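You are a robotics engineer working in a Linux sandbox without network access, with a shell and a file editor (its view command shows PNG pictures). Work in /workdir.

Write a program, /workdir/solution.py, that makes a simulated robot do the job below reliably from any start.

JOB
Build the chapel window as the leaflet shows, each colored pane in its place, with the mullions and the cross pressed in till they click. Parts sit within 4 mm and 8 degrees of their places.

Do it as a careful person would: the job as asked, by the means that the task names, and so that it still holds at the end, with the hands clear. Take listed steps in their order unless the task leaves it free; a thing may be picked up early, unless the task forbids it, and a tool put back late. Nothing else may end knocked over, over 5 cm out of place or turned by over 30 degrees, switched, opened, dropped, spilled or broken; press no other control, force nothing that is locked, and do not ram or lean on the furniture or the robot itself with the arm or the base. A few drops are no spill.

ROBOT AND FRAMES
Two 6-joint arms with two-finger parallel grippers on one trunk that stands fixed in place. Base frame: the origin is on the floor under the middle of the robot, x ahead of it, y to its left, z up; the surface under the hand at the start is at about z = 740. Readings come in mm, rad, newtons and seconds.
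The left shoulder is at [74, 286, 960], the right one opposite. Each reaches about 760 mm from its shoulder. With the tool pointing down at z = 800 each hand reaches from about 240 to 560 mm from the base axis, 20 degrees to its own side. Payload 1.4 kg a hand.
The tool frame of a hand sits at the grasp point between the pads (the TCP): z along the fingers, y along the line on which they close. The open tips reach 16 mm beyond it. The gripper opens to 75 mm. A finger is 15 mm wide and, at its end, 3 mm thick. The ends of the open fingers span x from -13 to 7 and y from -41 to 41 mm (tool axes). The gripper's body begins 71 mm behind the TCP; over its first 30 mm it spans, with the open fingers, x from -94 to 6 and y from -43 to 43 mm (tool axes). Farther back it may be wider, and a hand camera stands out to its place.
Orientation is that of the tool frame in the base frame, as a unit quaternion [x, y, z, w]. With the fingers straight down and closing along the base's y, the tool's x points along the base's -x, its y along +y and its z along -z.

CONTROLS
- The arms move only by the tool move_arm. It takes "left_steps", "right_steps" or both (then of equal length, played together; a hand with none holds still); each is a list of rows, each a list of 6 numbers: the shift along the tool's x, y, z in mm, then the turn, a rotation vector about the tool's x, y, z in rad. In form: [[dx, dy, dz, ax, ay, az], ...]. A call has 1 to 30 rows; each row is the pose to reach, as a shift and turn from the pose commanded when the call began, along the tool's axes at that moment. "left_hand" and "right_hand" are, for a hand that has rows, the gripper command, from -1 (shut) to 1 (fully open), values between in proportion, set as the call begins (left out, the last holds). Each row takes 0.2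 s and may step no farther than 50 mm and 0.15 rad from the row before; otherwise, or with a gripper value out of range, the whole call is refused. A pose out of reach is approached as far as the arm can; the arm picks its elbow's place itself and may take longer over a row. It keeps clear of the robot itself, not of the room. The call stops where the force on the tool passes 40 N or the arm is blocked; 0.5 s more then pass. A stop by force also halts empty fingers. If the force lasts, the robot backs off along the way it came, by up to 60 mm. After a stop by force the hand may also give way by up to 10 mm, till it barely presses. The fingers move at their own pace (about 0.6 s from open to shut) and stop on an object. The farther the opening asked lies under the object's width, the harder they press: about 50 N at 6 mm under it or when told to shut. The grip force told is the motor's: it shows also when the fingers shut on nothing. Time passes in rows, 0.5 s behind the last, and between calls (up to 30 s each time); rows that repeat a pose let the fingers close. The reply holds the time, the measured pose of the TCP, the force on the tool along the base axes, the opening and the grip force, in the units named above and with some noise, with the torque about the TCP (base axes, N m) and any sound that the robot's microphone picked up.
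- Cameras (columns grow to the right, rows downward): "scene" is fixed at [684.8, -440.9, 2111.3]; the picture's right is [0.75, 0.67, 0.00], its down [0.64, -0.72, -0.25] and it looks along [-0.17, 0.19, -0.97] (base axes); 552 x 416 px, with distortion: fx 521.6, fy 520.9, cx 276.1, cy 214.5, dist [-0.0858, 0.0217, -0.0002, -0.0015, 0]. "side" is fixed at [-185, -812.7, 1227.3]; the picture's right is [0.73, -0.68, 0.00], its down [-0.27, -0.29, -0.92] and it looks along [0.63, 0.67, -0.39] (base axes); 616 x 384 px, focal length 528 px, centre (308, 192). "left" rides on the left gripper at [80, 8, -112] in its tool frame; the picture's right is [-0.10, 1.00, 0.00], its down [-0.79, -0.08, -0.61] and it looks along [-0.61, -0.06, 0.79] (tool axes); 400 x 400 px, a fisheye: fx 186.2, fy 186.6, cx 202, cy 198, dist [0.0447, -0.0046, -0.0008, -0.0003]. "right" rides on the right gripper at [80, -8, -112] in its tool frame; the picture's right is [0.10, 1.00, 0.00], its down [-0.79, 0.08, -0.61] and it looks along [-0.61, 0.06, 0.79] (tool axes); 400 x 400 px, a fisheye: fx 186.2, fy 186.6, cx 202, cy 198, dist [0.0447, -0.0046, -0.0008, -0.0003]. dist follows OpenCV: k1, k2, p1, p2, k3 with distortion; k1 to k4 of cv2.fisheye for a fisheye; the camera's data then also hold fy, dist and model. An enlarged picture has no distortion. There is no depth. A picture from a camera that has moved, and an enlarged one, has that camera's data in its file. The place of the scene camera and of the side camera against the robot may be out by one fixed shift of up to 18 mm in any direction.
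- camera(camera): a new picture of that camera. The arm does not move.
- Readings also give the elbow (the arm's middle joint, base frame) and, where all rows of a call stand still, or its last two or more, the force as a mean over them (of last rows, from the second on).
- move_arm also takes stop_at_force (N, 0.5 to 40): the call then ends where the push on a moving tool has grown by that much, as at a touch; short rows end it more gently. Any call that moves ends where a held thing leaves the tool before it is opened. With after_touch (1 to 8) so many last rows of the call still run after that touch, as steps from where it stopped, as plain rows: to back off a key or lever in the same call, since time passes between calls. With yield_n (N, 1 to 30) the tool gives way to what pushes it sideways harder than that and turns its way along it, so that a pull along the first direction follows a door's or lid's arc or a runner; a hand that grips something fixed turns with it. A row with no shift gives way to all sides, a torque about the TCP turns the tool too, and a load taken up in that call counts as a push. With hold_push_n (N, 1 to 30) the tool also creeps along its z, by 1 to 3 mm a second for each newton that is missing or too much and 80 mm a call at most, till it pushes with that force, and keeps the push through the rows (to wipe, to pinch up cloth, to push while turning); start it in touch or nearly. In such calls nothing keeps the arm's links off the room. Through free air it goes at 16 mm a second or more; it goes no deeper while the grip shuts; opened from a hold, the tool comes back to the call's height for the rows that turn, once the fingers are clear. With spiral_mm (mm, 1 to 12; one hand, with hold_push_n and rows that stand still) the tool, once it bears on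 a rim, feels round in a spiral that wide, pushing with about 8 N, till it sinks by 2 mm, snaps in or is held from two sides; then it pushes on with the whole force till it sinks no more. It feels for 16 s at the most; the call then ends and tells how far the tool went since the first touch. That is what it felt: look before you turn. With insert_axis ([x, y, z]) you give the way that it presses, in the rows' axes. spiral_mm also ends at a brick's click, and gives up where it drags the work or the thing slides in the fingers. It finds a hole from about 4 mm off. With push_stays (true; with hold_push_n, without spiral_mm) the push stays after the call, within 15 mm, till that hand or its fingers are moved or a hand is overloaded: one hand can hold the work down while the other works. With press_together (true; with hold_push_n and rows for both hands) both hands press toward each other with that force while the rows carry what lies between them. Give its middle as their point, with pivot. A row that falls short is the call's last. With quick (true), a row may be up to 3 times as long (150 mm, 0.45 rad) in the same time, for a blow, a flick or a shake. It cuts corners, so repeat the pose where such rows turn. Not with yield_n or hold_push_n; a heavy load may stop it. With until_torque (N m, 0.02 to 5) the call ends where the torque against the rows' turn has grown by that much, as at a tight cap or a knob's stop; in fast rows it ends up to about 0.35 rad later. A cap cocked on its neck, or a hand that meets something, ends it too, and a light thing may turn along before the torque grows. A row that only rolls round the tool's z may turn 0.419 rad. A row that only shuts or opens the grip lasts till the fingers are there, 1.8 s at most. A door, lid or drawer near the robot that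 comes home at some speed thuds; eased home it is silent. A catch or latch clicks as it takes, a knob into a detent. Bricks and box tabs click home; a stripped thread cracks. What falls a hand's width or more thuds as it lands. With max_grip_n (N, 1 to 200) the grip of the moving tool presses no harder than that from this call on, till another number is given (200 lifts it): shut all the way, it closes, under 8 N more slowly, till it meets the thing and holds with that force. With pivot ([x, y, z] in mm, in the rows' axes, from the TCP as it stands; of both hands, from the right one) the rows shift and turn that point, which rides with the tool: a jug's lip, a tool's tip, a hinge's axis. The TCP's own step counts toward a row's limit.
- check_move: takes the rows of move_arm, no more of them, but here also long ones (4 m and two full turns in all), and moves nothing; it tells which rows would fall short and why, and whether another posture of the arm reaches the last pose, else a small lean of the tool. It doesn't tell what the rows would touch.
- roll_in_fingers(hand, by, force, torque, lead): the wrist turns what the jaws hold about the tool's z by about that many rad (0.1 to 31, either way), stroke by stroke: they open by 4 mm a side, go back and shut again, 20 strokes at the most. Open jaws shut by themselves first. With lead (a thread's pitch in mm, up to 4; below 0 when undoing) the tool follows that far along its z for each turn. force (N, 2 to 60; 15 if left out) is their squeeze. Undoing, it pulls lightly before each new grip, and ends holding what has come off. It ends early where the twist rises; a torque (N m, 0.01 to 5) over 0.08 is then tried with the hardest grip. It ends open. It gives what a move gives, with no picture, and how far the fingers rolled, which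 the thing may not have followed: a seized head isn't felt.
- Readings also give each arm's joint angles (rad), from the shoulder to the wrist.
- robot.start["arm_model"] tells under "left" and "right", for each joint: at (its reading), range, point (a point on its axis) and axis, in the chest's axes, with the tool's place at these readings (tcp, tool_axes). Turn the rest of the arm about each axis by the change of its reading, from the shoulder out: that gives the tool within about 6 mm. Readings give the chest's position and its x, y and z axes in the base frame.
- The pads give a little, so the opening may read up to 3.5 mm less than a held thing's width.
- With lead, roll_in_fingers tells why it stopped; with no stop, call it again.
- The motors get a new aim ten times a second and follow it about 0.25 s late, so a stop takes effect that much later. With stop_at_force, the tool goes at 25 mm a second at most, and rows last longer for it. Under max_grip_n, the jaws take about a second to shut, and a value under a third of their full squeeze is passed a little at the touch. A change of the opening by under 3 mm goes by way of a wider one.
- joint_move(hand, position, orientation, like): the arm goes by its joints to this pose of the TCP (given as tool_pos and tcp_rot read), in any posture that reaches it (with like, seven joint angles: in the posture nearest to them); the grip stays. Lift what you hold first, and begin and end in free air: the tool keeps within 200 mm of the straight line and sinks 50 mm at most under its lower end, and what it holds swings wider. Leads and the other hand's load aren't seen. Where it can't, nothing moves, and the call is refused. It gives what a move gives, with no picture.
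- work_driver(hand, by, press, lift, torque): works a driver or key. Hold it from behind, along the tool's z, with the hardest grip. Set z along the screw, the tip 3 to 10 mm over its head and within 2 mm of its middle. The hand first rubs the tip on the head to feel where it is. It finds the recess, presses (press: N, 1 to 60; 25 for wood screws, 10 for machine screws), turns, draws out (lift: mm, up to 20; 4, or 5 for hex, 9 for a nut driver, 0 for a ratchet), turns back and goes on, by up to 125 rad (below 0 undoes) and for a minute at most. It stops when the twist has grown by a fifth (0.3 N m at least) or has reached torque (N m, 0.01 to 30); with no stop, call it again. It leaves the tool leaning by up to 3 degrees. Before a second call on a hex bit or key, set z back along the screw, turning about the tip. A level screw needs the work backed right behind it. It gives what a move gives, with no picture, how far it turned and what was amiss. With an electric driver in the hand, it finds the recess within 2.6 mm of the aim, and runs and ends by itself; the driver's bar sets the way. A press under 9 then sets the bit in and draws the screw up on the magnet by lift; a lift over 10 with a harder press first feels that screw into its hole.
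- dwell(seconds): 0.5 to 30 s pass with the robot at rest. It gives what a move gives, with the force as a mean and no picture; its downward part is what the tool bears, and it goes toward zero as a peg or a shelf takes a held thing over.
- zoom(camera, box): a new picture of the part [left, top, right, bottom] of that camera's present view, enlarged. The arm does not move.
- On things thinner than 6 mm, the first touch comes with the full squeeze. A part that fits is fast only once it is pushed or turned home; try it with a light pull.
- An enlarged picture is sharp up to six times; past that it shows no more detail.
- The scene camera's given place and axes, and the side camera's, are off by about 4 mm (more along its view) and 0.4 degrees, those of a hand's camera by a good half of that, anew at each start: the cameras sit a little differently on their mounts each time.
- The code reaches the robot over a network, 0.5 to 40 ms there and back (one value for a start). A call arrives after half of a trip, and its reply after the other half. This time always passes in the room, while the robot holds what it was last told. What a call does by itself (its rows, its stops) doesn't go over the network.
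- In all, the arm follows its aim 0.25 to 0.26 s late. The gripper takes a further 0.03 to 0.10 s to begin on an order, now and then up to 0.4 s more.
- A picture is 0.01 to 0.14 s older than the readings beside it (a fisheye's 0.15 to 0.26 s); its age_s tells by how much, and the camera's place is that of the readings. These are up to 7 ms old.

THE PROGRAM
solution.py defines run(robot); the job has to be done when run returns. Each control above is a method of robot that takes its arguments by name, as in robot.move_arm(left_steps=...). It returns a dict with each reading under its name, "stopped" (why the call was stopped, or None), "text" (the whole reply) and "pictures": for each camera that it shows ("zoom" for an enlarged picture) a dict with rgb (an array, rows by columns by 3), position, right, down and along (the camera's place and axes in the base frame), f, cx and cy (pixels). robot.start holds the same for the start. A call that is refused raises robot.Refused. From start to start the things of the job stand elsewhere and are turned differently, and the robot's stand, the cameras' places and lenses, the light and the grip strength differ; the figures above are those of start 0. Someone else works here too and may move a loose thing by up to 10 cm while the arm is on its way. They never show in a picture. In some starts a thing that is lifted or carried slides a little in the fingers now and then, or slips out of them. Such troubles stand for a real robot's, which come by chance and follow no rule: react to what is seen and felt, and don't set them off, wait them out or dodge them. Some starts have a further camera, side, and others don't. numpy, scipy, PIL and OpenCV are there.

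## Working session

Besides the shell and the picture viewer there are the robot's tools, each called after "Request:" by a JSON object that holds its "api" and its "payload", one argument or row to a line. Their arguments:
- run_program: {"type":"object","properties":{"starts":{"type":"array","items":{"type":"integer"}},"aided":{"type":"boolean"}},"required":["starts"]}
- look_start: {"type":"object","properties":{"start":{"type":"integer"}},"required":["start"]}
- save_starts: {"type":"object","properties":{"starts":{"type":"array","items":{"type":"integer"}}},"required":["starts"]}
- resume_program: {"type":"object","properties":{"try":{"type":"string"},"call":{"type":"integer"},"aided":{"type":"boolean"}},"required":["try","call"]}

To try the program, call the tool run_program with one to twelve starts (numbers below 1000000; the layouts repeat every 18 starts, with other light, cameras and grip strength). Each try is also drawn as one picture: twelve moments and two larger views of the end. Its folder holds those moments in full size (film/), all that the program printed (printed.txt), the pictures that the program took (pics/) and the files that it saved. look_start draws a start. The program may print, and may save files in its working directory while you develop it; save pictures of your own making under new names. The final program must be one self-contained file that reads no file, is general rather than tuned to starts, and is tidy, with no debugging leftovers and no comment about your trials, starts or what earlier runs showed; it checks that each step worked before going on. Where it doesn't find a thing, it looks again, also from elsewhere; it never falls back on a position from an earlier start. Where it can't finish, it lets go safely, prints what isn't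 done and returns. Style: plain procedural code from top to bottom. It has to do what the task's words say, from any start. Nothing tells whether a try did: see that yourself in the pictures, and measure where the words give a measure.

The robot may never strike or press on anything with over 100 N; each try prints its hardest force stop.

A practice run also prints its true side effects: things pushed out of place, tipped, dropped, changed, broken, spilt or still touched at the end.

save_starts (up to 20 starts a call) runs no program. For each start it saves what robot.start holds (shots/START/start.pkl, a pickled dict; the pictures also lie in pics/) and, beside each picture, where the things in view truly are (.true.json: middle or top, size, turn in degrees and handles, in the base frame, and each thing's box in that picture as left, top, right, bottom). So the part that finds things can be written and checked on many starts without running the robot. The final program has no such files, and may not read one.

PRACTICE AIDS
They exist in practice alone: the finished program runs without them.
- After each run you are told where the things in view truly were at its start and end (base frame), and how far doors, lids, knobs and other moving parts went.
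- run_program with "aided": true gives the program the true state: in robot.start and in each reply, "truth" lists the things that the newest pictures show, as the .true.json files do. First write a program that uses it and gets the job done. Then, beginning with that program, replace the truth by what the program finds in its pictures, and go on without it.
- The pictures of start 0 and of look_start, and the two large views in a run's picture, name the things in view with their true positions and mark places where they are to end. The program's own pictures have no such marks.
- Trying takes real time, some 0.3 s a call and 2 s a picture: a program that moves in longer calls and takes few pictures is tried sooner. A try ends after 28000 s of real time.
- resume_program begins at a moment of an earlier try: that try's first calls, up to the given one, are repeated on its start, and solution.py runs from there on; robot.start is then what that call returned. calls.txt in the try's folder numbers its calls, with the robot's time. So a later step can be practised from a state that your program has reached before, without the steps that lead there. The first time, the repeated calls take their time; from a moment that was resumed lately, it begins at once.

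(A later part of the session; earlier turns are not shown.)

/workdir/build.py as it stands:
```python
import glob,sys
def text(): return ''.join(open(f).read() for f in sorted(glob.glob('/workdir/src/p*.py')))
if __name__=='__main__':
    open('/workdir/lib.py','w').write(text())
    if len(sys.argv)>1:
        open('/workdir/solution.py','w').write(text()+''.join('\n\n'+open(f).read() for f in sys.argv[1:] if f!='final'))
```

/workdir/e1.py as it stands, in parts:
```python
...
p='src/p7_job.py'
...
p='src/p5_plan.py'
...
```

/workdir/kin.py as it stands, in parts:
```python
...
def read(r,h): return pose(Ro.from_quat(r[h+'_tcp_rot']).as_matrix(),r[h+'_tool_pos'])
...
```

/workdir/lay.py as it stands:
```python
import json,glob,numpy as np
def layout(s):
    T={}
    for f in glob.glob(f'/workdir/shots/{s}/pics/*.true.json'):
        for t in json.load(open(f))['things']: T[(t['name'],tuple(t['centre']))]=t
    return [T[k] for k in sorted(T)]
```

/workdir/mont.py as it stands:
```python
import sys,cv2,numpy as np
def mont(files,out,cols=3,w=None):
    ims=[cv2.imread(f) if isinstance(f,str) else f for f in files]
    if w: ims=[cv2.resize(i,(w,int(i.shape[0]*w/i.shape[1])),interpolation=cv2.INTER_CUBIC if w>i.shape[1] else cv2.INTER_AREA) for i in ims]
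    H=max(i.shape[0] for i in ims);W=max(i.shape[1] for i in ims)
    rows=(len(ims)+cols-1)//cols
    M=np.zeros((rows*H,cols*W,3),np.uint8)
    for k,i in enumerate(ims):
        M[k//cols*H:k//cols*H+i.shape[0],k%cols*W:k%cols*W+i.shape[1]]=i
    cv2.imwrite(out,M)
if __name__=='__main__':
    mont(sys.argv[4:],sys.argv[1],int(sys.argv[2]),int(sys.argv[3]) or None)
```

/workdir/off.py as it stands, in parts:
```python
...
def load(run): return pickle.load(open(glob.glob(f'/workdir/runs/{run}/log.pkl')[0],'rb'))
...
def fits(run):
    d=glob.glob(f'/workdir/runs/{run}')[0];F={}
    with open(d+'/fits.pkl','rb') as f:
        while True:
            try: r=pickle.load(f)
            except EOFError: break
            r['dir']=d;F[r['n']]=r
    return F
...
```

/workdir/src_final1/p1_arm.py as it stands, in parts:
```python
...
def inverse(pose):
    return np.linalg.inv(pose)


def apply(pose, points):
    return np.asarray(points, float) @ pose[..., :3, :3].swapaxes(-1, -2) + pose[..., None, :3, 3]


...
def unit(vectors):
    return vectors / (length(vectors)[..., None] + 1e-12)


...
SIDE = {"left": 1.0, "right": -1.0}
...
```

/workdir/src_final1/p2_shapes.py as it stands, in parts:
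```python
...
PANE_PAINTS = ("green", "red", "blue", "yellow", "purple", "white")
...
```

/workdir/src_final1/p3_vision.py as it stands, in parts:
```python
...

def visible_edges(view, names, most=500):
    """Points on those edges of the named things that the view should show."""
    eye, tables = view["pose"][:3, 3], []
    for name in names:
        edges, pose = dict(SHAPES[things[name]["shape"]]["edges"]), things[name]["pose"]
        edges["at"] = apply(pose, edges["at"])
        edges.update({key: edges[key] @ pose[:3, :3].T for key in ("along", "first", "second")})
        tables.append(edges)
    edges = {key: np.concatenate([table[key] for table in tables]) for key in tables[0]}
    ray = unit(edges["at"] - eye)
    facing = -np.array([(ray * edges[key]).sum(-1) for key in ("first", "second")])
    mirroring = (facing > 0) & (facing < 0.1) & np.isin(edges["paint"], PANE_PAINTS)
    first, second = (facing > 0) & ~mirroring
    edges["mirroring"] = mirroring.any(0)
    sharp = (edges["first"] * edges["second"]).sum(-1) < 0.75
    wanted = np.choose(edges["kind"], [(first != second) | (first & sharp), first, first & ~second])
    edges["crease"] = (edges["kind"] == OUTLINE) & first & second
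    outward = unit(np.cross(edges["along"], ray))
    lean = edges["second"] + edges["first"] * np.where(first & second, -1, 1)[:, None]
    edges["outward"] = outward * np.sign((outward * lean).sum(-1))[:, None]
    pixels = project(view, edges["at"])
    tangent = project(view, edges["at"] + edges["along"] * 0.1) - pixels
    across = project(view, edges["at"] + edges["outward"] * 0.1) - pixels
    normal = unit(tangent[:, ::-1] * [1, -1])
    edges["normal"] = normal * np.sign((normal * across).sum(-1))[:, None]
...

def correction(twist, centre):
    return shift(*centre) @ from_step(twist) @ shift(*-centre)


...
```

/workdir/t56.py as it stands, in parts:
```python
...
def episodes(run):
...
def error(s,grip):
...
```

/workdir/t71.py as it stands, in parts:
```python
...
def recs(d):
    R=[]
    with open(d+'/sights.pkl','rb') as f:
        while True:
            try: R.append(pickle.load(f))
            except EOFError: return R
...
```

```bash
cd /workdir && python3 t63.py 039 | cut -c1-200 | tail -62
```

```text
06 505 56 32 0 PUT err ([-0.1, 0.9, 0.4], [-0.9, -0.2, 0.4]) [[-0.6, -0.3, -1.7], [-0.7, -0.5, -2.4]]
07 225 56 36 0 PUT err ([-0.3, 0.4, 0.5], [-0.4, -0.3, 0.5]) [[-1.0, -0.5, -0.7], [-1.4, -1.0, -2.2]]
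07 270 5 36 0 PUT err ([0.5, -0.7, -0.5], [-0.5, 0.7, -0.5]) [[-0.7, 0.7, 2.3], [-0.8, 0.2, -0.6], [-0.8, 0.2, -0.7], [-1.1, -0.3, -3.7]]
07 306 56 24 0 PUT err ([-0.5, 0.3, 0.3], [-0.3, -0.6, 0.3]) [[0.3, 0.3, 0.4], [0.1, -0.5, -4.0]]
07 388 56 24 0 PUT err ([0.8, 0.2, 0.5], [-0.2, 0.8, 0.5]) [[-0.7, 0.3, -0.8], [-1.0, -0.0, -2.0]]
07 413 56 36 0 PUT err ([0.8, 0.8, 0.2], [-0.8, 0.8, 0.2]) [[0.1, 0.2, -0.3], [-0.2, -0.5, -2.8]]
07 440 56 24 0 PUT err ([0.7, -0.0, -0.0], [-0.0, 0.7, -0.0]) [[-1.0, 0.0, 0.4], [-1.3, -0.1, -0.3], [-0.8, -0.3, -3.1]]
07 470 56 24 0 PUT err ([0.6, 0.4, 0.8], [-0.4, 0.6, 0.8]) [[0.2, -0.1, -0.6], [0.2, -0.3, -1.4], [0.4, -0.4, -2.5]]
09 256 56 44 0 PUT err ([0.2, 0.4, 0.1], [0.4, -0.2, 0.1]) [[0.6, 0.6, 1.7], [0.1, 0.7, -1.1], [0.2, 1.1, -1.3], [0.1, 1.6, -4.2]]
09 292 5 32 0 PUT err ([0.2, -0.4, -0.0], [0.2, -0.4, -0.0]) [[0.2, 0.2, -1.1], [0.3, 0.5, -1.2], [0.1, 0.5, -1.5], [0.2, 0.4, -1.6], [-0.2, -0.0, -1.9]]
09 343 5 44 1 PUT err ([1.9, -0.2, -1.2], [1.9, -0.1, -1.2]) [[-0.1, -0.4, -0.4], [0.0, -0.6, -0.7], [-0.3, -0.8, -0.9], [-0.1, -0.1, -1.3], [-0.9, 0.1, -7.5]]
09 409 56 44 0 PUT err ([3.6, -0.2, -1.5], [-0.0, -3.6, -1.5]) [[0.1, -0.0, 2.1], [-0.1, 0.5, -0.6], [0.0, 0.4, -0.7], [0.2, 0.5, -0.7], [0.2, 0.3, -0.7], [0.2, 0.4, -0.1], [0.4, 0.5, -0.2], [0.2, 0.3
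09 467 5 32 0 PUT err ([-0.1, -0.3, 0.6], [-0.1, -0.3, 0.6]) [[-0.8, 0.2, -1.6], [-0.1, 0.8, -2.1]]
09 493 5 44 0 PUT err ([0.0, -0.0, -0.1], [0.0, -0.0, -0.1]) [[0.5, -0.1, 0.8], [0.2, -0.2, -1.5], [-0.2, 0.2, -5.6]]
09 533 56 40 0 PUT err ([0.2, -0.1, 0.4], [-0.1, -0.2, 0.4]) [[0.7, -0.2, -0.4], [0.6, -0.3, -1.7], [0.7, -0.3, -1.7], [0.8, -0.2, -1.8]]
09 573 5 36 0 PUT err ([-0.1, 0.1, 0.4], [-0.1, 0.1, 0.4]) [[-0.1, 0.5, -0.1], [-0.2, 0.5, -0.7], [-0.1, 0.6, -0.8], [-0.1, 0.5, -1.4], [-0.5, 1.3, -7.8]]
09 635 56 44 0 PUT err ([-0.3, 0.5, -0.4], [0.5, 0.3, -0.4]) [[0.6, -0.1, 1.7], [1.0, -0.0, 0.3], [1.3, 0.6, -2.3]]
10 318 56 40 0 PUT err ([-0.7, -0.0, 0.5], [0.0, -0.7, 0.5]) [[-0.2, 1.1, 4.2], [0.7, 1.0, 0.3], [0.9, 0.9, -2.0]]
10 344 56 24 0 PUT err ([0.0, 0.7, -0.3], [-0.7, 0.0, -0.3]) [[0.0, -0.3, -0.3], [0.0, -0.5, -0.5], [0.5, -0.3, -0.8], [1.2, -0.4, -3.0]]
10 379 56 48 2 PUT err ([-0.7, 0.3, 0.0], [-0.3, -0.7, 0.0]) [[0.5, -0.1, -1.7], [0.8, 0.2, -1.8]]
10 469 56 40 0 PUT err ([-0.1, -0.1, 1.2], [0.1, -0.1, 1.2]) [[0.4, 0.8, -0.1], [0.8, 1.0, -1.4], [0.9, 0.7, -4.1]]
10 512 56 24 0 PUT err ([0.2, 0.0, 1.0], [-0.0, 0.2, 1.0]) [[-0.3, 0.6, 0.3], [-0.0, 0.2, -3.8]]
10 543 56 48 0 PUT err ([0.2, -0.8, -0.8], [0.8, 0.3, -0.8]) [[-1.0, 0.3, 2.4], [-0.7, 0.5, 2.1], [-0.6, 0.3, -0.5], [-0.7, 1.1, 0.0], [-0.5, 0.8, -3.7]]
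10 583 56 36 0 PUT err ([-0.2, 0.1, 0.9], [-0.1, -0.2, 0.9]) [[-0.1, 0.7, 2.0], [0.5, -0.0, -2.6]]
10 607 56 24 0 PUT err ([0.9, -0.2, 0.5], [0.1, 0.9, 0.5]) [[-1.0, -0.6, 0.8], [-0.5, -0.8, -2.2]]
12 246 56 40 1 PUT err ([-0.2, 0.2, -0.3], [-0.2, -0.3, -0.3]) [[0.3, 0.5, 0.0], [0.3, 0.5, -0.0], [0.5, 0.6, -0.3], [0.9, -0.3, -6.1]]
12 448 5 44 0 PUT err ([1.6, -0.2, -0.5], [1.6, -0.3, -0.5]) [[-0.0, -0.6, -0.8], [0.3, -1.2, -1.8], [-0.2, -1.1, -4.5]]
12 479 56 24 0 PUT err ([0.1, -0.5, 0.6], [0.4, 0.1, 0.6]) [[0.6, 0.6, -0.5], [1.0, 0.2, -4.2]]
12 523 56 44 2 PUT err ([1.7, -0.7, -1.4], [0.6, 1.8, -1.4]) [[-1.0, 0.0, 1.6], [-0.4, 0.3, -1.6], [-0.5, 0.3, -1.7], [-0.1, -0.2, -6.7]]
12 606 56 32 0 PUT err ([-0.9, -0.6, 0.0], [0.6, -0.9, 0.0]) [[-0.8, 0.2, 0.1], [-0.3, -0.0, -2.9]]
12 636 5 32 0 PUT err ([-1.1, -0.8, 0.1], [1.1, 0.8, 0.1]) [[0.6, 0.4, -0.8], [-0.3, -0.5, -4.3]]
12 662 56 40 0 PUT err ([0.2, -1.0, -0.3], [1.0, 0.2, -0.3]) [[-0.2, -0.4, 0.8], [0.4, -0.8, -4.3]]
12 691 56 32 0 PUT err ([-0.4, -0.3, 0.6], [0.3, -0.4, 0.6]) [[-1.0, 0.3, 2.4], [-0.2, -0.2, -3.6]]
12 717 5 32 0 PUT err ([-0.9, -0.8, 0.8], [0.9, 0.8, 0.8]) [[-0.3, 0.5, 3.1], [-0.5, 0.1, 1.3], [-0.7, -0.7, -2.2]]
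13 320 56 32 0 PUT err ([-0.5, 0.2, 0.0], [0.2, 0.5, 0.0]) [[0.4, 0.1, 0.3], [0.4, 0.4, -3.0]]
13 350 56 44 2 PUT err ([2.3, -0.6, -1.5], [-0.5, -2.3, -1.5]) [[-1.8, 0.2, 1.4], [-1.0, 0.2, -1.2], [-1.6, 0.5, -1.5], [-0.9, 0.8, -4.5]]
13 435 56 40 0 PUT err ([0.5, 0.3, 0.0], [0.3, -0.5, 0.0]) [[-1.1, -0.8, 0.1], [-0.6, -0.8, -0.2], [-1.3, -0.7, -0.4], [-1.0, -0.3, -4.4]]
13 473 56 40 0 PUT err ([-0.5, -0.1, 0.8], [-0.1, 0.5, 0.8]) [[0.4, -0.9, 1.9], [0.6, -0.7, -2.2]]
13 499 56 40 0 PUT err ([0.4, 0.3, 0.3], [0.4, -0.4, 0.3]) [[0.3, -0.8, -0.3], [0.6, -0.8, -0.6], [0.3, -0.1, -6.3]]
13 526 56 40 0 PUT err ([0.3, -0.3, 0.4], [-0.3, -0.3, 0.4]) [[0.3, -0.5, -0.3], [-0.3, -0.5, -0.4], [-0.2, -0.5, -0.7], [0.7, 0.1, -5.6]]
13 560 56 36 0 PUT err ([0.2, -0.5, 0.6], [-0.4, -0.3, 0.6]) [[0.1, -0.4, 1.2], [0.3, -0.0, -4.6]]
14 391 56 48 1 PUT err ([0.2, 0.8, 0.3], [-0.7, 0.3, 0.3]) [[-2.1, -0.2, -5.0]]
14 674 56 32 0 PUT err ([0.7, 1.1, 0.3], [-1.0, 0.8, 0.3]) [[0.2, -0.2, -0.5], [-0.2, -0.0, -0.7], [-0.6, -0.5, -4.0]]
14 791 56 24 0 PUT err ([1.1, 0.5, 0.1], [-0.4, 1.2, 0.1]) [[-0.5, 0.2, -0.5], [-0.4, -0.2, -1.3], [-0.7, -0.3, -3.7]]
15 214 56 36 0 PUT err ([0.1, 0.3, 0.5], [-0.4, 0.1, 0.5]) [[-1.1, -0.6, 2.4], [-1.3, -1.1, 0.7], [-0.4, -1.0, -3.3]]
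15 257 56 24 0 PUT err ([0.7, 0.5, 0.2], [-0.5, 0.6, 0.2]) [[-0.6, 0.2, 0.5], [-0.5, -0.7, -3.4]]
15 281 56 24 0 PUT err ([1.2, -0.3, 0.3], [0.2, 1.2, 0.3]) [[-1.0, -0.9, -1.5], [-0.8, -0.8, -2.7]]
15 306 56 36 1 PUT err ([-0.3, 0.6, 0.0], [-0.6, -0.3, 0.0]) [[-1.1, -0.2, 3.5], [-0.3, 0.1, -0.1], [-0.5, -0.1, -0.3], [0.1, -0.7, -4.3]]
15 374 56 24 2 PUT err ([1.6, 0.1, -0.1], [-0.2, 1.6, -0.1]) [[1.3, 0.1, -4.0]]
15 461 5 24 1 PUT err ([0.3, -0.3, 1.3], [-0.3, 0.3, 1.3]) [[-0.4, 0.3, 0.7], [-0.0, -0.1, -1.5], [0.4, 0.4, -3.2]]
15 546 56 36 0 PUT err ([0.4, -0.3, 0.7], [0.2, 0.4, 0.7]) [[-0.8, 0.3, 1.9], [-0.6, -0.3, -2.9]]
15 615 56 24 0 PUT err ([-0.5, -0.3, 0.7], [0.4, -0.5, 0.7]) [[-0.2, 0.2, -0.5], [-0.8, -0.2, -1.2], [-0.7, -0.6, -2.0]]
16 246 56 48 0 PUT err ([-1.0, -0.3, 0.1], [-0.4, 1.0, 0.1]) [[0.5, -0.0, 2.8], [0.5, 0.1, 0.4], [0.0, 0.0, -2.1]]
16 274 56 36 0 PUT err ([-1.2, -0.3, -0.4], [-0.3, 1.2, -0.4]) [[-0.7, 0.5, -0.6], [-0.7, 0.9, -3.6]]
16 423 56 24 1 PUT err ([-0.1, -0.8, -0.1], [-0.8, 0.2, -0.1]) [[0.1, -0.7, -0.7], [-0.1, -0.2, -3.2]]
16 533 56 16 1 PUT err ([0.5, -0.3, 0.7], [-0.3, -0.4, 0.7]) [[0.1, -0.7, -0.2], [0.2, -0.5, -0.4], [0.7, 0.4, -6.6]]
16 612 56 44 2 PUT err ([1.1, 1.5, -0.2], [1.6, -1.0, -0.2]) [[0.8, -0.6, 2.8], [0.9, -0.6, 2.0], [0.5, -0.4, 0.6], [0.4, -0.5, -0.3], [-0.1, 0.2, -5.7]]
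16 713 5 44 0 PUT err ([0.4, 0.1, 0.2], [0.4, 0.1, 0.2]) [[-0.0, -0.2, 2.6], [-0.2, 0.1, -0.0], [-0.7, -0.0, -3.4]]
16 768 56 24 0 PUT err ([-0.7, 0.0, 0.1], [0.0, 0.7, 0.1]) [[0.4, -0.7, -0.2], [0.6, -0.3, -2.7]]
56 90 pops 15 of 90 [0.025 0.079 0.136] [0.844 0.548 0.57 ]
5 18 pops 2 of 18 [ 0.244 -0.119  0.039] [0.835 0.499 0.552]
first dip depth [-6.5 -3.1 -1.7 -0.4  1.2  2.4  4.2]
```

```bash
cd /workdir && cat vf.py | head -30; sed -n '/^\[409 /,/PUT/p' runs/039_start109/dev.txt | grep -v "settle\|over" | cut -c1-150 | head -40;  sed -n '/^\[350 /,/PUT/p' runs/039_start113/dev.txt | grep -v "settle\|over" | cut -c1-150 | head -16; sed -n '/^\[523 /,/PUT/p' runs/039_start112/dev.txt | grep -v "settle\|over" | cut -c1-150 | head -16
```

```text
# vf.py run n[:view] ... -> v/a.png
exec(open('off.py').read())
F=fits(sys.argv[1]);ims=[]
for a in sys.argv[2:]:
    plain=a.endswith('p');a=a.rstrip('p')
    n,k=(a+':0').split(':')[:2];r=F[int(n)];v=restore(r)[int(k)]
    im=overlay(v,r['names'],2) if not plain else v['rgb'][:,:,::-1].astype(np.uint8)
    im=cv2.resize(im,(int(im.shape[1]*620/im.shape[0]),620),interpolation=cv2.INTER_AREA if not plain else cv2.INTER_CUBIC)
    cv2.putText(im,a,(5,20),0,.7,(0,255,255),2);ims.append(im)
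mont(ims,'v/a.png',min(3,len(ims)) if len(ims)!=4 else 2)
[409 1250s]   fit#213 mullion 4 2 found 0.87 move [-0.1  0.1  1.4] [0.2 0.3 0.4]
[409 1250s]   fit#214 mullion 4 2 found 0.80 move [-1.   0.6  5.2] [ 0.6  0.8 -0.8]
[409 1250s] seated mullion 4 True
[409 1250s] ===== pane 6 blue pane -> plinth right 56 tilt 44 cost 0.44
[414 1270s]   fit#215 pane rack 1 found 0.93 move [-0.5 -1.4 -1. ] [-0.3  0.2  0. ]
[414 1270s]   fit#216 pane 6 1 found 0.98 move [0.1 0.3 0.1] [0.1 0.5 0.2]
[419 1280s]   fit#217 pane rack 1 found 0.94 move [ 0.  -0.5  0.2] [-0.1  0.  -0.1]
[421 1284s] closed 55.4 [ 0.78  0.   -0.05]
[424 1292s]   fit#218 pane 6 2 found 0.74 move [ 0.  0. -0.] [ 0. -0.  0.]
[424 1292s]   fit#219 pane 6 2 found 0.83 move [ 2.4 -0.7 -0.5] [ 0.1 -0.2 -0.2]
[424 1292s]   fit#220 pane 6 2 found 0.74 move [-1.2  0.2  0.1] [ 0.1 -0.4  0.2]
[427 1303s]   fit#221 pane 6 2 found 0.86 move [-0.1  0.1 -0.1] [-0.  0.  0.]
[427 1303s]   fit#222 pane 6 2 found 0.86 move [-0.6  0.6  0.1] [-0.2  0.   0.1]
[427 1303s]   fit#223 pane 6 2 found 0.86 move [-0.9  0.9  0.1] [-0.3 -0.2  0.2]
[427 1304s]   fit#224 plinth 2 found 0.93 move [-0.7 -0.2  2.4] [ 0.2 -0.1 -0.1]
[427 1304s]    look [ 1.2 -0.4 -2.2] [-0.9  0.8 23.1] tilt 0.5 F[ 0.1  0.7 -0.1]
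[431 1315s]   fit#225 pane 6 2 found 0.85 move [-0.1  0.1  0.1] [0. 0. 0.]
[431 1315s]   fit#226 pane 6 2 found 0.87 move [-0.5  0.6  0.3] [-0.   0.   0.1]
[431 1315s]   fit#227 pane 6 2 found 0.87 move [-0.6  0.6  0.3] [-0.1 -0.1  0.1]
[431 1316s]   fit#228 plinth 2 found 0.92 move [0.2 0.1 0.4] [ 0.  -0.  -0.1]
[431 1316s]    look [-0.1 -0.1 -0.3] [ 0.5 -0.6  5.5] tilt 0.2 F[1.5 1.4 0. ]
[432 1321s] dip 0 [ 0.1 -0.   2.1] tilt 0.7 F[0.8 0.5 1.3]
[433 1324s] dip 0 [-0.1  0.5 -0.6] tilt 1.1 F[-2.7 -3.4 -1.4]
[434 1327s] dip 0 [ 0.   0.4 -0.7] tilt 1.1 F[-2.6 -2.8 -0.9]
[435 1332s] dip 0 [ 0.2  0.5 -0.7] tilt 1.1 F[-0.4 -1.3  0.1]
[436 1336s] dip 0 [ 0.2  0.3 -0.7] tilt 1.1 F[-2.6 -3.9 -0.6]
[444 1353s]   fit#229 pane 6 2 found 0.86 move [-0.1  0.1  0. ] [0. 0. 0.]
[444 1353s]   fit#230 pane 6 2 found 0.88 move [-0.5  0.5  0.2] [-0.  -0.   0.1]
[444 1354s]   fit#231 pane 6 2 found 0.87 move [-0.6  0.6  0.2] [-0.1 -0.1  0.1]
[444 1355s]   fit#232 plinth 2 found 0.92 move [-0.1  0.  -0. ] [ 0.  0. -0.]
[444 1355s]    look [ 0. -0.  0.] [ 0.8 -0.5  6.4] tilt 0.1 F[ 0.2  1.1 -0.5]
[445 1359s] dip 0 [ 0.2  0.4 -0.1] tilt 0.8 F[2.  1.3 0.1]
[446 1361s] dip 0 [ 0.4  0.5 -0.2] tilt 0.9 F[-3.7 -3.7 -2. ]
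[447 1365s] dip 0 [ 0.2  0.3 -0.7] tilt 1.0 F[-2.1 -2.1 -0.4]
[448 1368s] dip 0 [ 0.4  0.6 -0.8] tilt 1.0 F[-0.5 -0.6 -0.6]
[449 1372s] dip 0 [ 0.3  0.1 -0.8] tilt 0.9 F[-1.   0.3  0.9]
[456 1389s]   fit#233 pane 6 2 found 0.86 move [-0.1  0.1  0.1] [0. 0. 0.]
[456 1389s]   fit#234 pane 6 2 found 0.85 move [-0.5  0.4  0.2] [-0.  -0.   0.2]
[456 1389s]   fit#235 pane 6 2 found 0.86 move [-0.7  0.6  0.2] [-0.1 -0.2  0.2]
[456 1390s]   fit#236 plinth 2 found 0.92 move [ 0.3 -0.6 -0.2] [-0.  0. -0.]
[350 978s]   fit#184 pane 2 2 found 0.88 move [ 0.2  0.2 -0.3] [-0.3  0.  -0.1]
[350 978s]   fit#185 pane 2 2 found 0.86 move [ 0.1  0.1 -1.7] [-1.2  1.   0.1]
[350 978s] seated pane 2 True
[350 978s] PUT pane 2 latched 4
[350 978s] ===== pane 6 blue pane -> plinth right 56 tilt 44 cost 0.38
[352 985s]   fit#186 pane rack 1 found 0.88 move [-4.5 -1.6 -3.6] [-0.5  0.6 -0. ]
[352 986s]   fit#187 pane 6 1 found 0.81 move [ 0.2  0.2 -0. ] [-0.2  0.3  0.2]
[355 992s]   fit#188 pane rack 1 found 0.85 move [0.1 0.7 0.2] [-0.1 -0.  -0.1]
[358 998s] closed 55.6 [ 0.26 -0.    0.3 ]
[361 1004s]   fit#189 pane 6 2 found 0.57 move [0.  0.  0.2] [ 0. -0. -0.]
[361 1004s]   fit#190 pane 6 2 found 0.77 move [ 1.1 -0.1  0.1] [ 0.1 -0.3  0. ]
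[361 1005s]   fit#191 pane 6 2 found 0.66 move [-1.2  0.1  0.4] [-0.  -0.1 -0. ]
[361 1005s]   fit#192 pane 6 2 found 0.84 move [-2.9 -0.   0.2] [ 0.4 -6.4 -0. ]
[364 1015s]   fit#193 pane 6 2 found 0.87 move [ 0.1  0.  -0.1] [ 0. -0. -0.]
[364 1015s]   fit#194 pane 6 2 found 0.84 move [ 0.6  0.3 -0.3] [ 0.1 -0.1 -0. ]
[364 1016s]   fit#195 pane 6 2 found 0.84 move [ 0.6  0.3 -0.3] [ 0.2 -0.2 -0. ]
[523 1497s]   fit#250 pane 2 2 found 0.99 move [-0.5  0.   0.1] [-0.   0.2 -0. ]
[523 1497s] seated pane 2 True
[523 1497s] PUT pane 2 latched 4
[523 1498s] ===== pane 6 blue pane -> plinth right 56 tilt 44 cost 0.38
[525 1505s]   fit#251 pane rack 1 found 0.94 move [2.8 2.  0.2] [0.1 0.1 0. ]
[525 1505s]   fit#252 pane 6 1 found 0.97 move [-0.1  0.3  0. ] [-0.3 -0.1  0.4]
[528 1512s]   fit#253 pane rack 1 found 0.91 move [ 0.   0.3 -0.3] [-0.1  0.2 -0.1]
[531 1517s] closed 55.4 [ 0.33 -0.    0.06]
[534 1524s]   fit#254 pane 6 2 found 0.78 move [-0.1 -0.1 -0.1] [-0.  0. -0.]
[534 1524s]   fit#255 pane 6 2 found 0.90 move [ 0.7 -0.4 -0.2] [ 0.1 -0.3  0. ]
[534 1525s]   fit#256 pane 6 2 found 0.90 move [ 0.4 -0.3 -0.2] [ 0.  -0.6  0. ]
[537 1538s]   fit#257 pane 6 2 found 0.83 move [ 0.1  0.  -0. ] [ 0. -0. -0.]
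[537 1539s]   fit#258 pane 6 2 found 0.90 move [ 0.5 -0.1 -0.1] [ 0.1 -0.3 -0.1]
[537 1539s]   fit#259 pane 6 2 found 0.89 move [ 0.2 -0.  -0.1] [ 0.  -0.6 -0.1]
[537 1540s]   fit#260 plinth 2 found 0.95 move [0.7 0.5 3.7] [ 0.2 -0.2  0.1]
[537 1540s]    look [-0.5  0.3 -3.8] [-0.3  0.6 24. ] tilt 0.2 F[2.2 2.4 1.1]
```

```bash
cd /workdir && python3 vf.py 039_start109 218:1 219:1 219:1p 226:1 226:1p 226:0 && cp v/a.png v/b.png && python3 vf.py 039_start113 189:1 192:1 192:1p 193:1 193:1p 193:0
```

```text
(no output)
```

View /workdir/v/b.png

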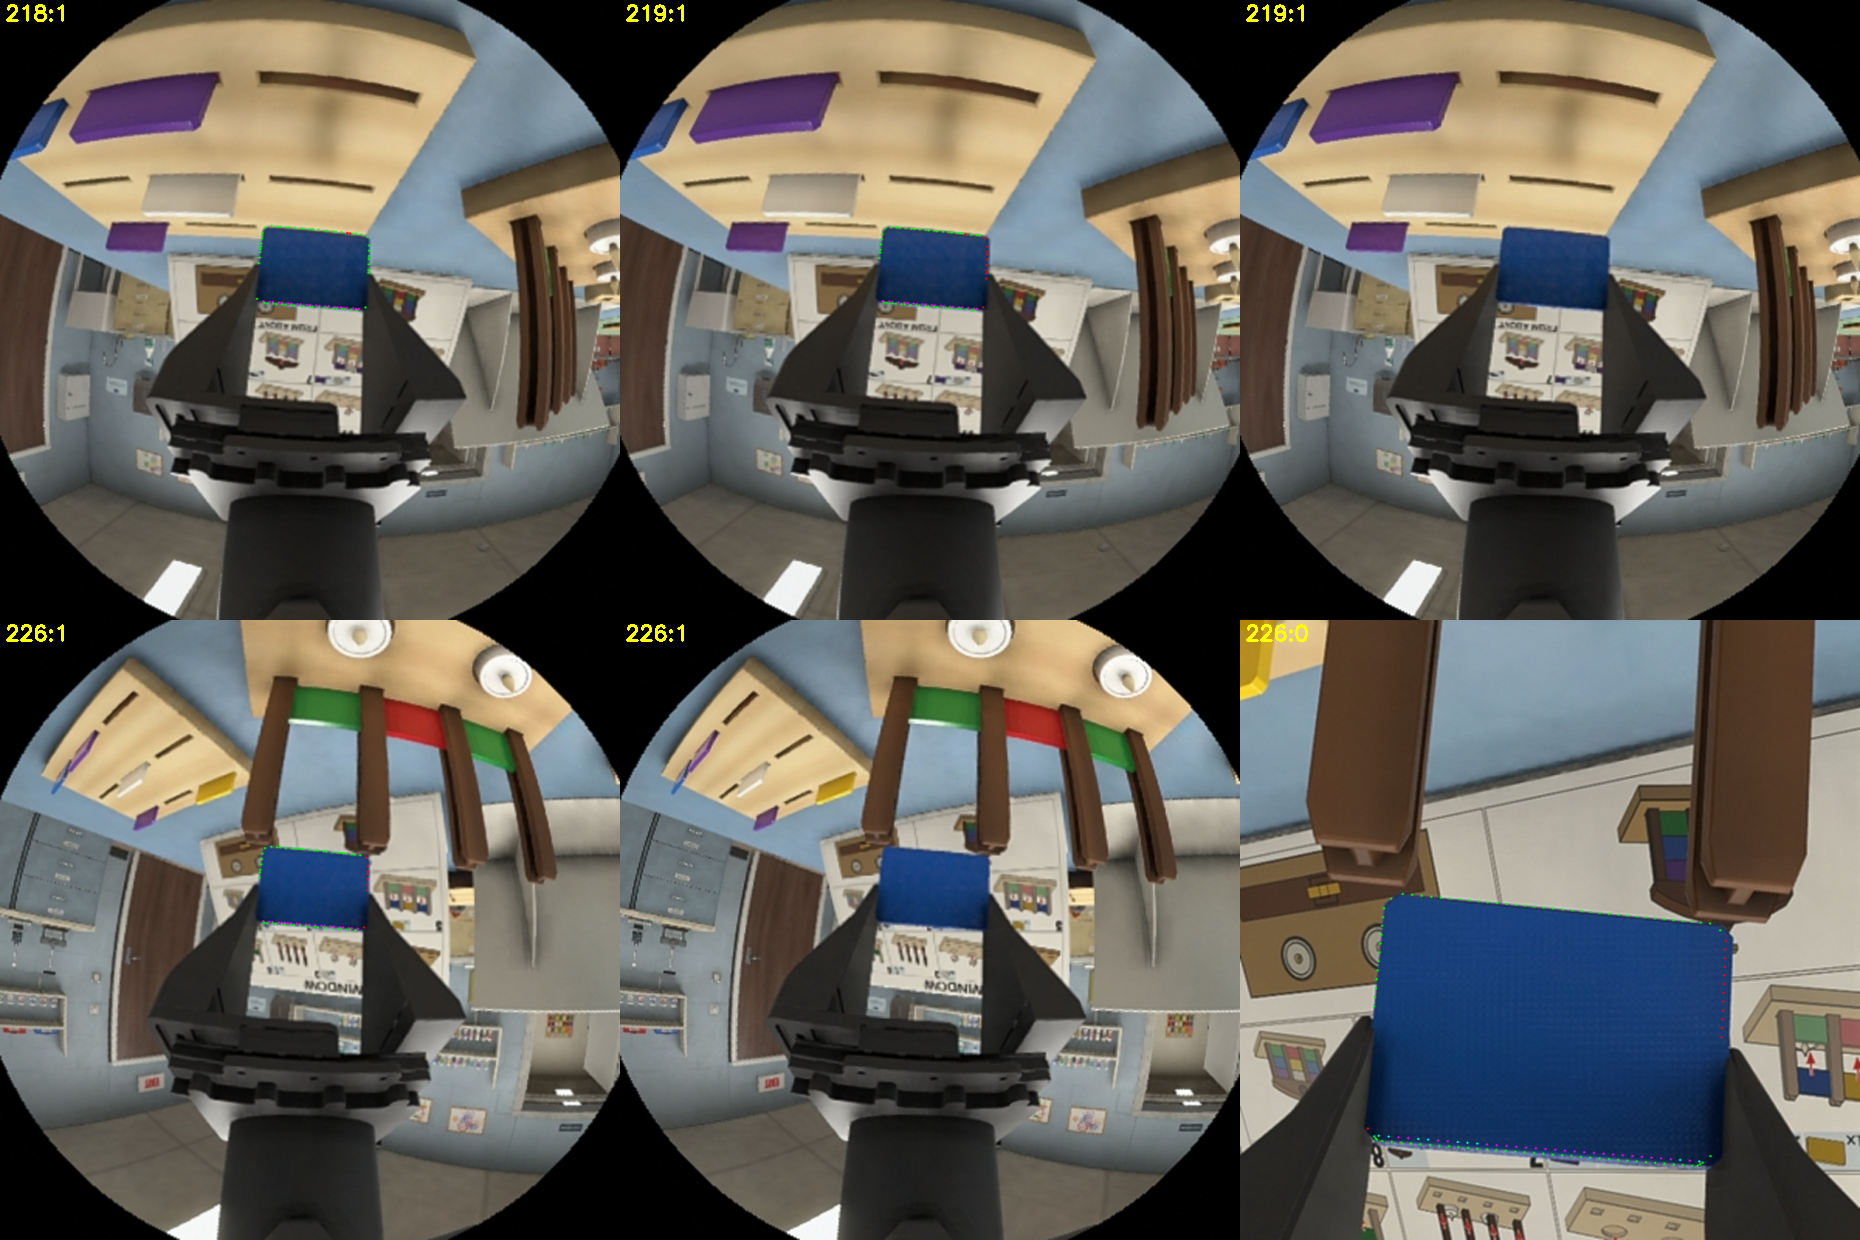

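```bash
cd /workdir && cat t56.py && sed -n 1,25p off.py
```

```text
# replay of the in-hand fits with other rules; error against truth
exec(open('off.py').read())
import multiprocessing as mp
def recs(d):
    with open(d+'/sights.pkl','rb') as f:
        while True:
            try: yield pickle.load(f)
            except EOFError: return
def episodes(run):
    F=fits(run);S=[r for r in recs('runs/'+run)];eps=[];cur=None
    for n in sorted(F):
        r=F[n];nm=r['names'][0];th=r['state'][nm]
        if th['base'] in SIDE and 'finger' not in nm:
            palm=r['state'][th['base']+' palm']['pose']
            if len(r['views'])==1:
                if not cur or cur['looks'] or cur['name']!=nm:
                    cur=dict(run=run,name=nm,hand=th['base'],grip=inverse(palm)@th['pose'],looks=[],shape=th['shape'],n=n);eps.append(cur)
            elif cur and cur['name']==nm and (not cur['looks'] or cur['looks'][-1]['r']['views'][0]['id']!=r['views'][0]['id']):
                s=next((s for s in S if s.get('fit',0)>n),None);m=n
                while m in F and F[m]['names']==[nm]: m+=1
                if m not in F or F[m]['state'][nm]['base'] not in SIDE: continue
                old=inverse(F[m]['state'][th['base']+' palm']['pose'])@F[m]['state'][nm]['pose']
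                cur['looks'].append(dict(r=r,palm=palm,old=old,s=s if s and s['held']==nm and s['base']=='plinth' and s['ok'] and s['n']==2 else None))
    return eps
def error(s,grip):
    if not s: return None
    T=s['truth'] or [];pl=[t for t in T if 'plinth' in t['name']];sh=s['part']['shape'];pts=SHAPES[sh]['points']
    tool=tool_at(s['hand'],s['read']+s['after']);pose=tool@grip
    mid=apply(pose,[(pts.min(0)+pts.max(0))/2])[0];c=[t for t in T if sh.split()[-1] in t['name']]
    if not c or not pl: return None
    t=min(c,key=lambda t:length(np.array(t['centre'])-mid));P=s['P1'];Pt=tp(pl[0])
    if Pt[:3,0]@P[:3,0]<0: Pt=Pt@turn(Z,np.pi)
    e=P[:3,:3].T@(mid-P[:3,3])-Pt[:3,:3].T@(np.array(t['centre'])-Pt[:3,3])
    if length(e)>20: return None
    away=P[:3,:3].T@unit(np.r_[(mid-s['eye'][:3,3])[:2],0]);return np.array([e@away,e@np.cross([0,0,1],away),e[2]])
def replay(ep):
    arm=SimpleNamespace(held=ep['name'],grip=ep['grip'],opening=50,width=50);out=[]
    for L in ep['looks']:
        views=restore(L['r'],False);arm.tool=L['palm'];things[arm.held]['pose']=arm.tool@arm.grip
        LOG.clear();seen=check_grip(arm,views);s=L['s']
        old=L['old']
        foot=lambda g:(things[arm.held]['pose']@inverse(arm.grip)@g)[:3,3]
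        out.append(dict(n=L['r']['n'],new=error(s,arm.grip),old=error(s,old),nom=error(s,ep['grip']),seen=seen,log=list(LOG),
             dn=step_between(ep['grip'],arm.grip),do=step_between(ep['grip'],old),edge=abs(ep['grip'][1,1])>.7))
    return (ep['run'],ep['name'],ep['shape'],out)
LOG=[];_fit=fit
def fit(*a,**k):
    r=_fit(*a,**k);LOG.append(round(float(r[1]),2));return r
if __name__=='__main__':
    if len(sys.argv)>3: exec(open(sys.argv[3]).read())
    runs=[os.path.basename(d) for p in sys.argv[1].split(',') for d in sorted(glob.glob('runs/%s*'%p))]
    eps=[e for r in runs for e in episodes(r) if sys.argv[2]=='all' or any(k in e['shape'] for k in sys.argv[2].split(','))]
    with mp.Pool(2) as p: R=p.map(replay,eps,1)
    pickle.dump(R,open('/tmp/t56.pkl','wb'));G={}
    for run,name,shape,out in R:
        if not out: continue
        o=out[-1]
        if max(length(o['dn'][:3]),length(o['do'][:3]))>3.6 or not all(x['seen'] for x in out) or o['new'] is not None and length(o['new'])>2.6:
            print(run[4:],name,o['n'],'edge' if o['edge'] else 'broad','new',o['new'] if o['new'] is None else o['new'].round(1),'old',o['old'] if o['old'] is None else o['old'].round(1),'dn',o['dn'][:3].round(1),(o['dn'][3:]/DEG).round(1),'do',o['do'][:3].round(1),[x['log'] for x in out[:3]])
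        if o['new'] is not None: G.setdefault((shape.split()[-1],bool(o['edge'])),[]).append([o['new'],o['old'],o['nom']])
    for k,v in sorted(G.items()):
        v=np.array(v);print(k,len(v),*['%s %s sd %s'%(t,v[:,i].mean(0).round(2),v[:,i].std(0).round(2)) for i,t in enumerate(('new','old','nom'))])
import os;os.environ["OPENBLAS_NUM_THREADS"]="1"
# offline helpers: exec after lib
import pickle,glob,time,sys
import build
exec(build.text())
import kin
from mont import mont
from lay import layout
np.set_printoptions(precision=3,suppress=True,linewidth=200)
def heading(pose): return np.arctan2(pose[1,0],pose[0,0])
def load(run): return pickle.load(open(glob.glob(f'/workdir/runs/{run}/log.pkl')[0],'rb'))
def startof(s): return pickle.load(open(f'/workdir/shots/{s}/start.pkl','rb'))
def tp(t): return shift(*t['centre'][:2],t['foot_top_z'][0])@turn(Z,t['yaw']*DEG)
def world(s):
    things.clear();L=layout(s);g=lambda n:[t for t in L if n in t['name']]
    things['plinth']={'shape':'plinth','pose':tp(g('plinth')[0])}
    things['gable']={'shape':'gable','pose':tp(g('gable')[0])}
    for i,t in enumerate(g('light')): things[f'light{i}']={'shape':'light','pose':tp(t)}
    for i,t in enumerate(g('pane')): things[f'pane{i}']={'shape':t['name'],'pose':tp(t)}
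    things['pane rack']={'shape':'pane rack','pose':tp(g('white')[0])@shift(z=-6)}
    m=sorted(g('mull'),key=lambda t:-t['centre'][1]);a,b=np.array(m[0]['centre']),np.array(m[2]['centre'])
    R=on_table(*(a+(b-a)*.75)[:2],np.arctan2(*(b-a)[1::-1]))
    things['mullion rack']={'shape':'mullion rack','pose':R}
    for i,(x,y) in enumerate(RACK_SOCKETS): things[f'mullion{i}']={'shape':'mullion','pose':R@shift(x,y,6)}
    for c,p in startof(s)['pictures'].items(): learn_cast(make_view(c,p))
```

```bash
cd /workdir && cat > t75.py <<'E'
exec(open('t56.py').read().split("if __name__")[0])
import inspect,build
runs=[os.path.basename(d) for p in ('039','036','035') for d in sorted(glob.glob('runs/%s*'%p))]
eps=[e for r in runs for e in episodes(r) if 'pane' in e['shape'] and e['looks'] and e['looks'][-1]['s']]
rows=[]
for e in eps:
    L=e['looks'][-1];eye=L['r']['views'][0]['pose'][:3,3];P=L['palm']@e['grip']
    top=max(apply(P,[(0,0,0),(0,0,40)]),key=lambda p:p[2])
    e['facing']=unit(eye-top)[2]
    o,n=error(L['s'],L['old']),error(L['s'],e['grip'])
    if o is not None and n is not None: rows.append((e['facing'],abs(e['grip'][1,1])>.7,*o,*n))
R=np.array(rows);pickle.dump(eps,open('/tmp/eps.pkl','wb'))
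for edge in (0,1):
  for lo,hi in ((-1,0.05),(0.05,0.1),(0.1,.15),(.15,.2),(.2,.3),(.3,.4),(.4,.5),(.5,1)):
    m=(R[:,0]>=lo)&(R[:,0]<hi)&(R[:,1]==edge)
    if m.any(): print(edge,lo,hi,m.sum(),'fit',R[m,2:5].mean(0).round(2),R[m,2:5].std(0).round(2),'max',abs(R[m,2]).max().round(1),'| nominal',R[m,5:8].mean(0).round(2),R[m,5:8].std(0).round(2),abs(R[m,5]).max().round(1))
E
time python3 t75.py
```

```text
Traceback (most recent call last):
  File "/workdir/t75.py", line 15, in <module>
    m=(R[:,0]>=lo)&(R[:,0]<hi)&(R[:,1]==edge)
       ~^^^^^
IndexError: too many indices for array: array is 1-dimensional, but 2 were indexed

real	0m3.426s
user	0m3.047s
sys	0m0.161s
```

```bash
cd /workdir && python3 - <<'E'
s=open('t75.py').read()
new='''
def episodes(run):
    F=fits(run);S=[r for r in recs('runs/'+run)];eps=[];cur=None
    for n in sorted(F):
        r=F[n];nm=r['names'][0];th=r['state'][nm]
        if th['base'] in SIDE and 'finger' not in nm and len(r['views'])==2:
            palm=r['state'][th['base']+' palm']['pose']
            if n-1 in F and F[n-1]['state'].get(nm,{}).get('base') not in SIDE:
                cur=dict(run=run,name=nm,hand=th['base'],grip=inverse(palm)@th['pose'],looks=[],shape=th['shape'],n=n);eps.append(cur)
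            if cur and cur['name']==nm and (not cur['looks'] or {v['id'] for v in cur['looks'][-1]['r']['views']}!={v['id'] for v in r['views']}):
                s=next((s for s in S if s.get('fit',0)>n),None);m=n
                while m in F and F[m]['names']==[nm]: m+=1
                if m not in F or F[m]['state'][nm]['base'] not in SIDE: continue
                old=inverse(F[m]['state'][th['base']+' palm']['pose'])@F[m]['state'][nm]['pose']
                r=dict(r,views=sorted(r['views'],key=lambda v:not v['fisheye']))
                cur['looks'].append(dict(r=r,palm=palm,old=old,s=s if s and s['held']==nm and s['base']=='plinth' and s['ok'] and s['n']==2 else None))
    return eps
'''
s=s.replace("import inspect,build\n",new)
open('t75.py','w').write(s)
E
time python3 t75.py
```

```text
0 -1 0.05 5 fit [-0.15  0.35  0.23] [0.27 0.67 0.49] max 0.4 | nominal [ 0.42  0.24 -0.33] [0.85 0.67 0.32] 1.9
0 0.05 0.1 39 fit [-0.12  0.22 -0.06] [0.48 0.49 0.36] max 1.2 | nominal [ 1.34  0.03 -0.59] [1.18 0.53 0.4 ] 4.2
0 0.1 0.15 13 fit [ 1.1  -0.17 -0.53] [1.38 0.59 0.76] max 3.6 | nominal [ 1.98 -0.16 -0.56] [1.5  0.49 1.14] 5.8
0 0.15 0.2 9 fit [ 0.2  -0.07 -0.25] [1.19 0.65 0.69] max 3.1 | nominal [ 0.46 -0.06 -0.5 ] [0.99 0.55 0.56] 2.1
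0 0.2 0.3 51 fit [-0.24  0.04  0.21] [0.59 0.49 0.44] max 1.7 | nominal [ 0.77 -0.15 -0.59] [0.84 0.48 0.49] 3.1
0 0.3 0.4 53 fit [-0.4   0.02  0.13] [0.5  0.54 0.49] max 1.8 | nominal [ 0.3  -0.09 -0.54] [0.68 0.58 0.6 ] 2.1
0 0.4 0.5 62 fit [-0.02  0.13  0.16] [0.67 0.46 0.45] max 1.6 | nominal [ 0.24  0.13 -0.38] [0.86 0.57 0.52] 2.6
0 0.5 1 7 fit [ 0.26 -0.23  0.21] [0.68 0.35 0.44] max 1.2 | nominal [ 0.44 -0.31 -0.51] [0.64 0.39 0.67] 1.3
1 0.05 0.1 1 fit [ 0.22 -0.79  0.09] [0. 0. 0.] max 0.2 | nominal [ 3.37 -0.18 -1.3 ] [0. 0. 0.] 3.4
1 0.1 0.15 6 fit [ 0.82  0.05 -0.37] [0.69 0.31 0.48] max 1.9 | nominal [ 1.41 -0.2  -0.93] [0.67 0.41 0.54] 2.4
1 0.15 0.2 5 fit [ 0.56  0.02 -0.28] [0.77 0.26 0.23] max 1.6 | nominal [ 0.73 -0.02 -1.19] [0.9  0.32 0.5 ] 1.7
1 0.2 0.3 13 fit [0.17 0.06 0.03] [0.39 0.55 0.49] max 0.8 | nominal [ 0.31 -0.05 -0.43] [0.53 0.56 0.71] 1.6
1 0.3 0.4 9 fit [-0.69 -0.35  0.4 ] [0.53 0.34 0.42] max 1.4 | nominal [ 0.53 -0.54 -0.6 ] [0.36 0.29 0.37] 1.2
1 0.4 0.5 4 fit [-0.32 -0.29  0.49] [0.64 0.49 0.56] max 1.4 | nominal [ 0.13 -0.42 -0.57] [0.55 0.58 0.43] 0.9
real	0m4.011s
user	0m3.829s
sys	0m0.172s
```

```bash
cd /workdir && cat > t76.py <<'E'
exec(open('t56.py').read().split("if __name__")[0])
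import build
src=build.text();a=src.index('def visible_edges');b=src.index('def correction');VE=src[a:b]
eps=[e for e in pickle.load(open('/tmp/eps.pkl','rb')) if float(sys.argv[2])<=e['facing']<float(sys.argv[3])]
for e in eps: e['looks']=e['looks'][:3]
def variant(v):
    s=VE
    if v[0]=='m': s=s.replace('facing < 0.1)','facing < %s)'%v[1:])
    if v[0]=='d':
        lim=v[1:]
        s=s.replace('    edges["crease"] = (edges','    wanted &= ~(((facing >= 0.1) & (facing < %s)).any(0) & np.isin(edges["paint"], PANE_PAINTS))\n    edges["crease"] = (edges'%lim)
    exec(s,globals())
for v in sys.argv[1].split(','):
    variant(v)
    with mp.Pool(2) as p: R=p.map(replay,eps,1)
    rows=np.array([(e['facing'],*r[3][-1]['new'],all(x['seen'] for x in r[3])) for e,r in zip(eps,R) if r[3][-1]['new'] is not None])
    for lo,hi in ((0.05,0.1),(0.1,.13),(.13,.16),(.16,.2),(.2,.25),(.25,.3)):
        m=(rows[:,0]>=lo)&(rows[:,0]<hi)
        if m.any(): print(v,lo,hi,m.sum(),rows[m,1:4].mean(0).round(2),rows[m,1:4].std(0).round(2),'seen',rows[m,4].all(),np.sort(rows[m,1]).round(1).tolist(),flush=True)
E
time python3 t76.py m0.1,m0.2,d0.2 0.1 0.2
```

```text
m0.1 0.1 0.13 3 [ 0.69 -0.14 -0.15] [0.94 0.3  0.17] seen True [-0.5, 0.9, 1.7]
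m0.1 0.13 0.16 23 [ 1.05 -0.15 -0.49] [1.24 0.5  0.69] seen True [-1.8, -0.7, -0.3, 0.1, 0.2, 0.2, 0.4, 0.5, 0.6, 0.7, 0.7, 0.8, 0.9, 1.1, 1.5, 1.5, 1.7, 1.9, 2.3, 2.4, 2.8, 3.2, 3.6]
m0.1 0.16 0.2 7 [ 0.21 -0.13 -0.11] [1.03 0.59 0.52] seen True [-1.3, -0.7, -0.2, 0.2, 0.2, 1.6, 1.7]
m0.2 0.1 0.13 3 [ 0.35 -0.12  0.02] [0.65 0.27 0.12] seen True [-0.6, 0.8, 0.9]
m0.2 0.13 0.16 23 [ 0.25 -0.02 -0.14] [1.05 0.45 0.63] seen True [-2.0, -1.8, -1.7, -0.6, -0.4, -0.0, 0.0, 0.1, 0.1, 0.1, 0.1, 0.2, 0.3, 0.5, 0.5, 0.6, 0.7, 0.7, 1.0, 1.4, 1.6, 1.8, 2.3]
m0.2 0.16 0.2 7 [-0.26 -0.08  0.09] [0.72 0.49 0.62] seen True [-1.7, -0.6, -0.5, -0.3, 0.3, 0.4, 0.5]
d0.2 0.1 0.13 3 [ 0.26 -0.11  0.11] [0.74 0.27 0.15] seen True [-0.8, 0.7, 0.9]
d0.2 0.13 0.16 23 [ 0.21 -0.01 -0.09] [1.19 0.45 0.66] seen True [-2.9, -2.1, -0.8, -0.8, -0.7, -0.4, -0.2, -0.2, 0.1, 0.1, 0.1, 0.1, 0.4, 0.4, 0.5, 0.6, 0.8, 1.0, 1.3, 1.5, 1.7, 2.0, 2.3]
d0.2 0.16 0.2 7 [-0.17 -0.07  0.14] [1.02 0.51 0.67] seen True [-1.6, -1.2, -0.8, -0.2, 0.3, 0.6, 1.6]
real	1m15.767s
user	2m19.160s
sys	0m2.386s
```

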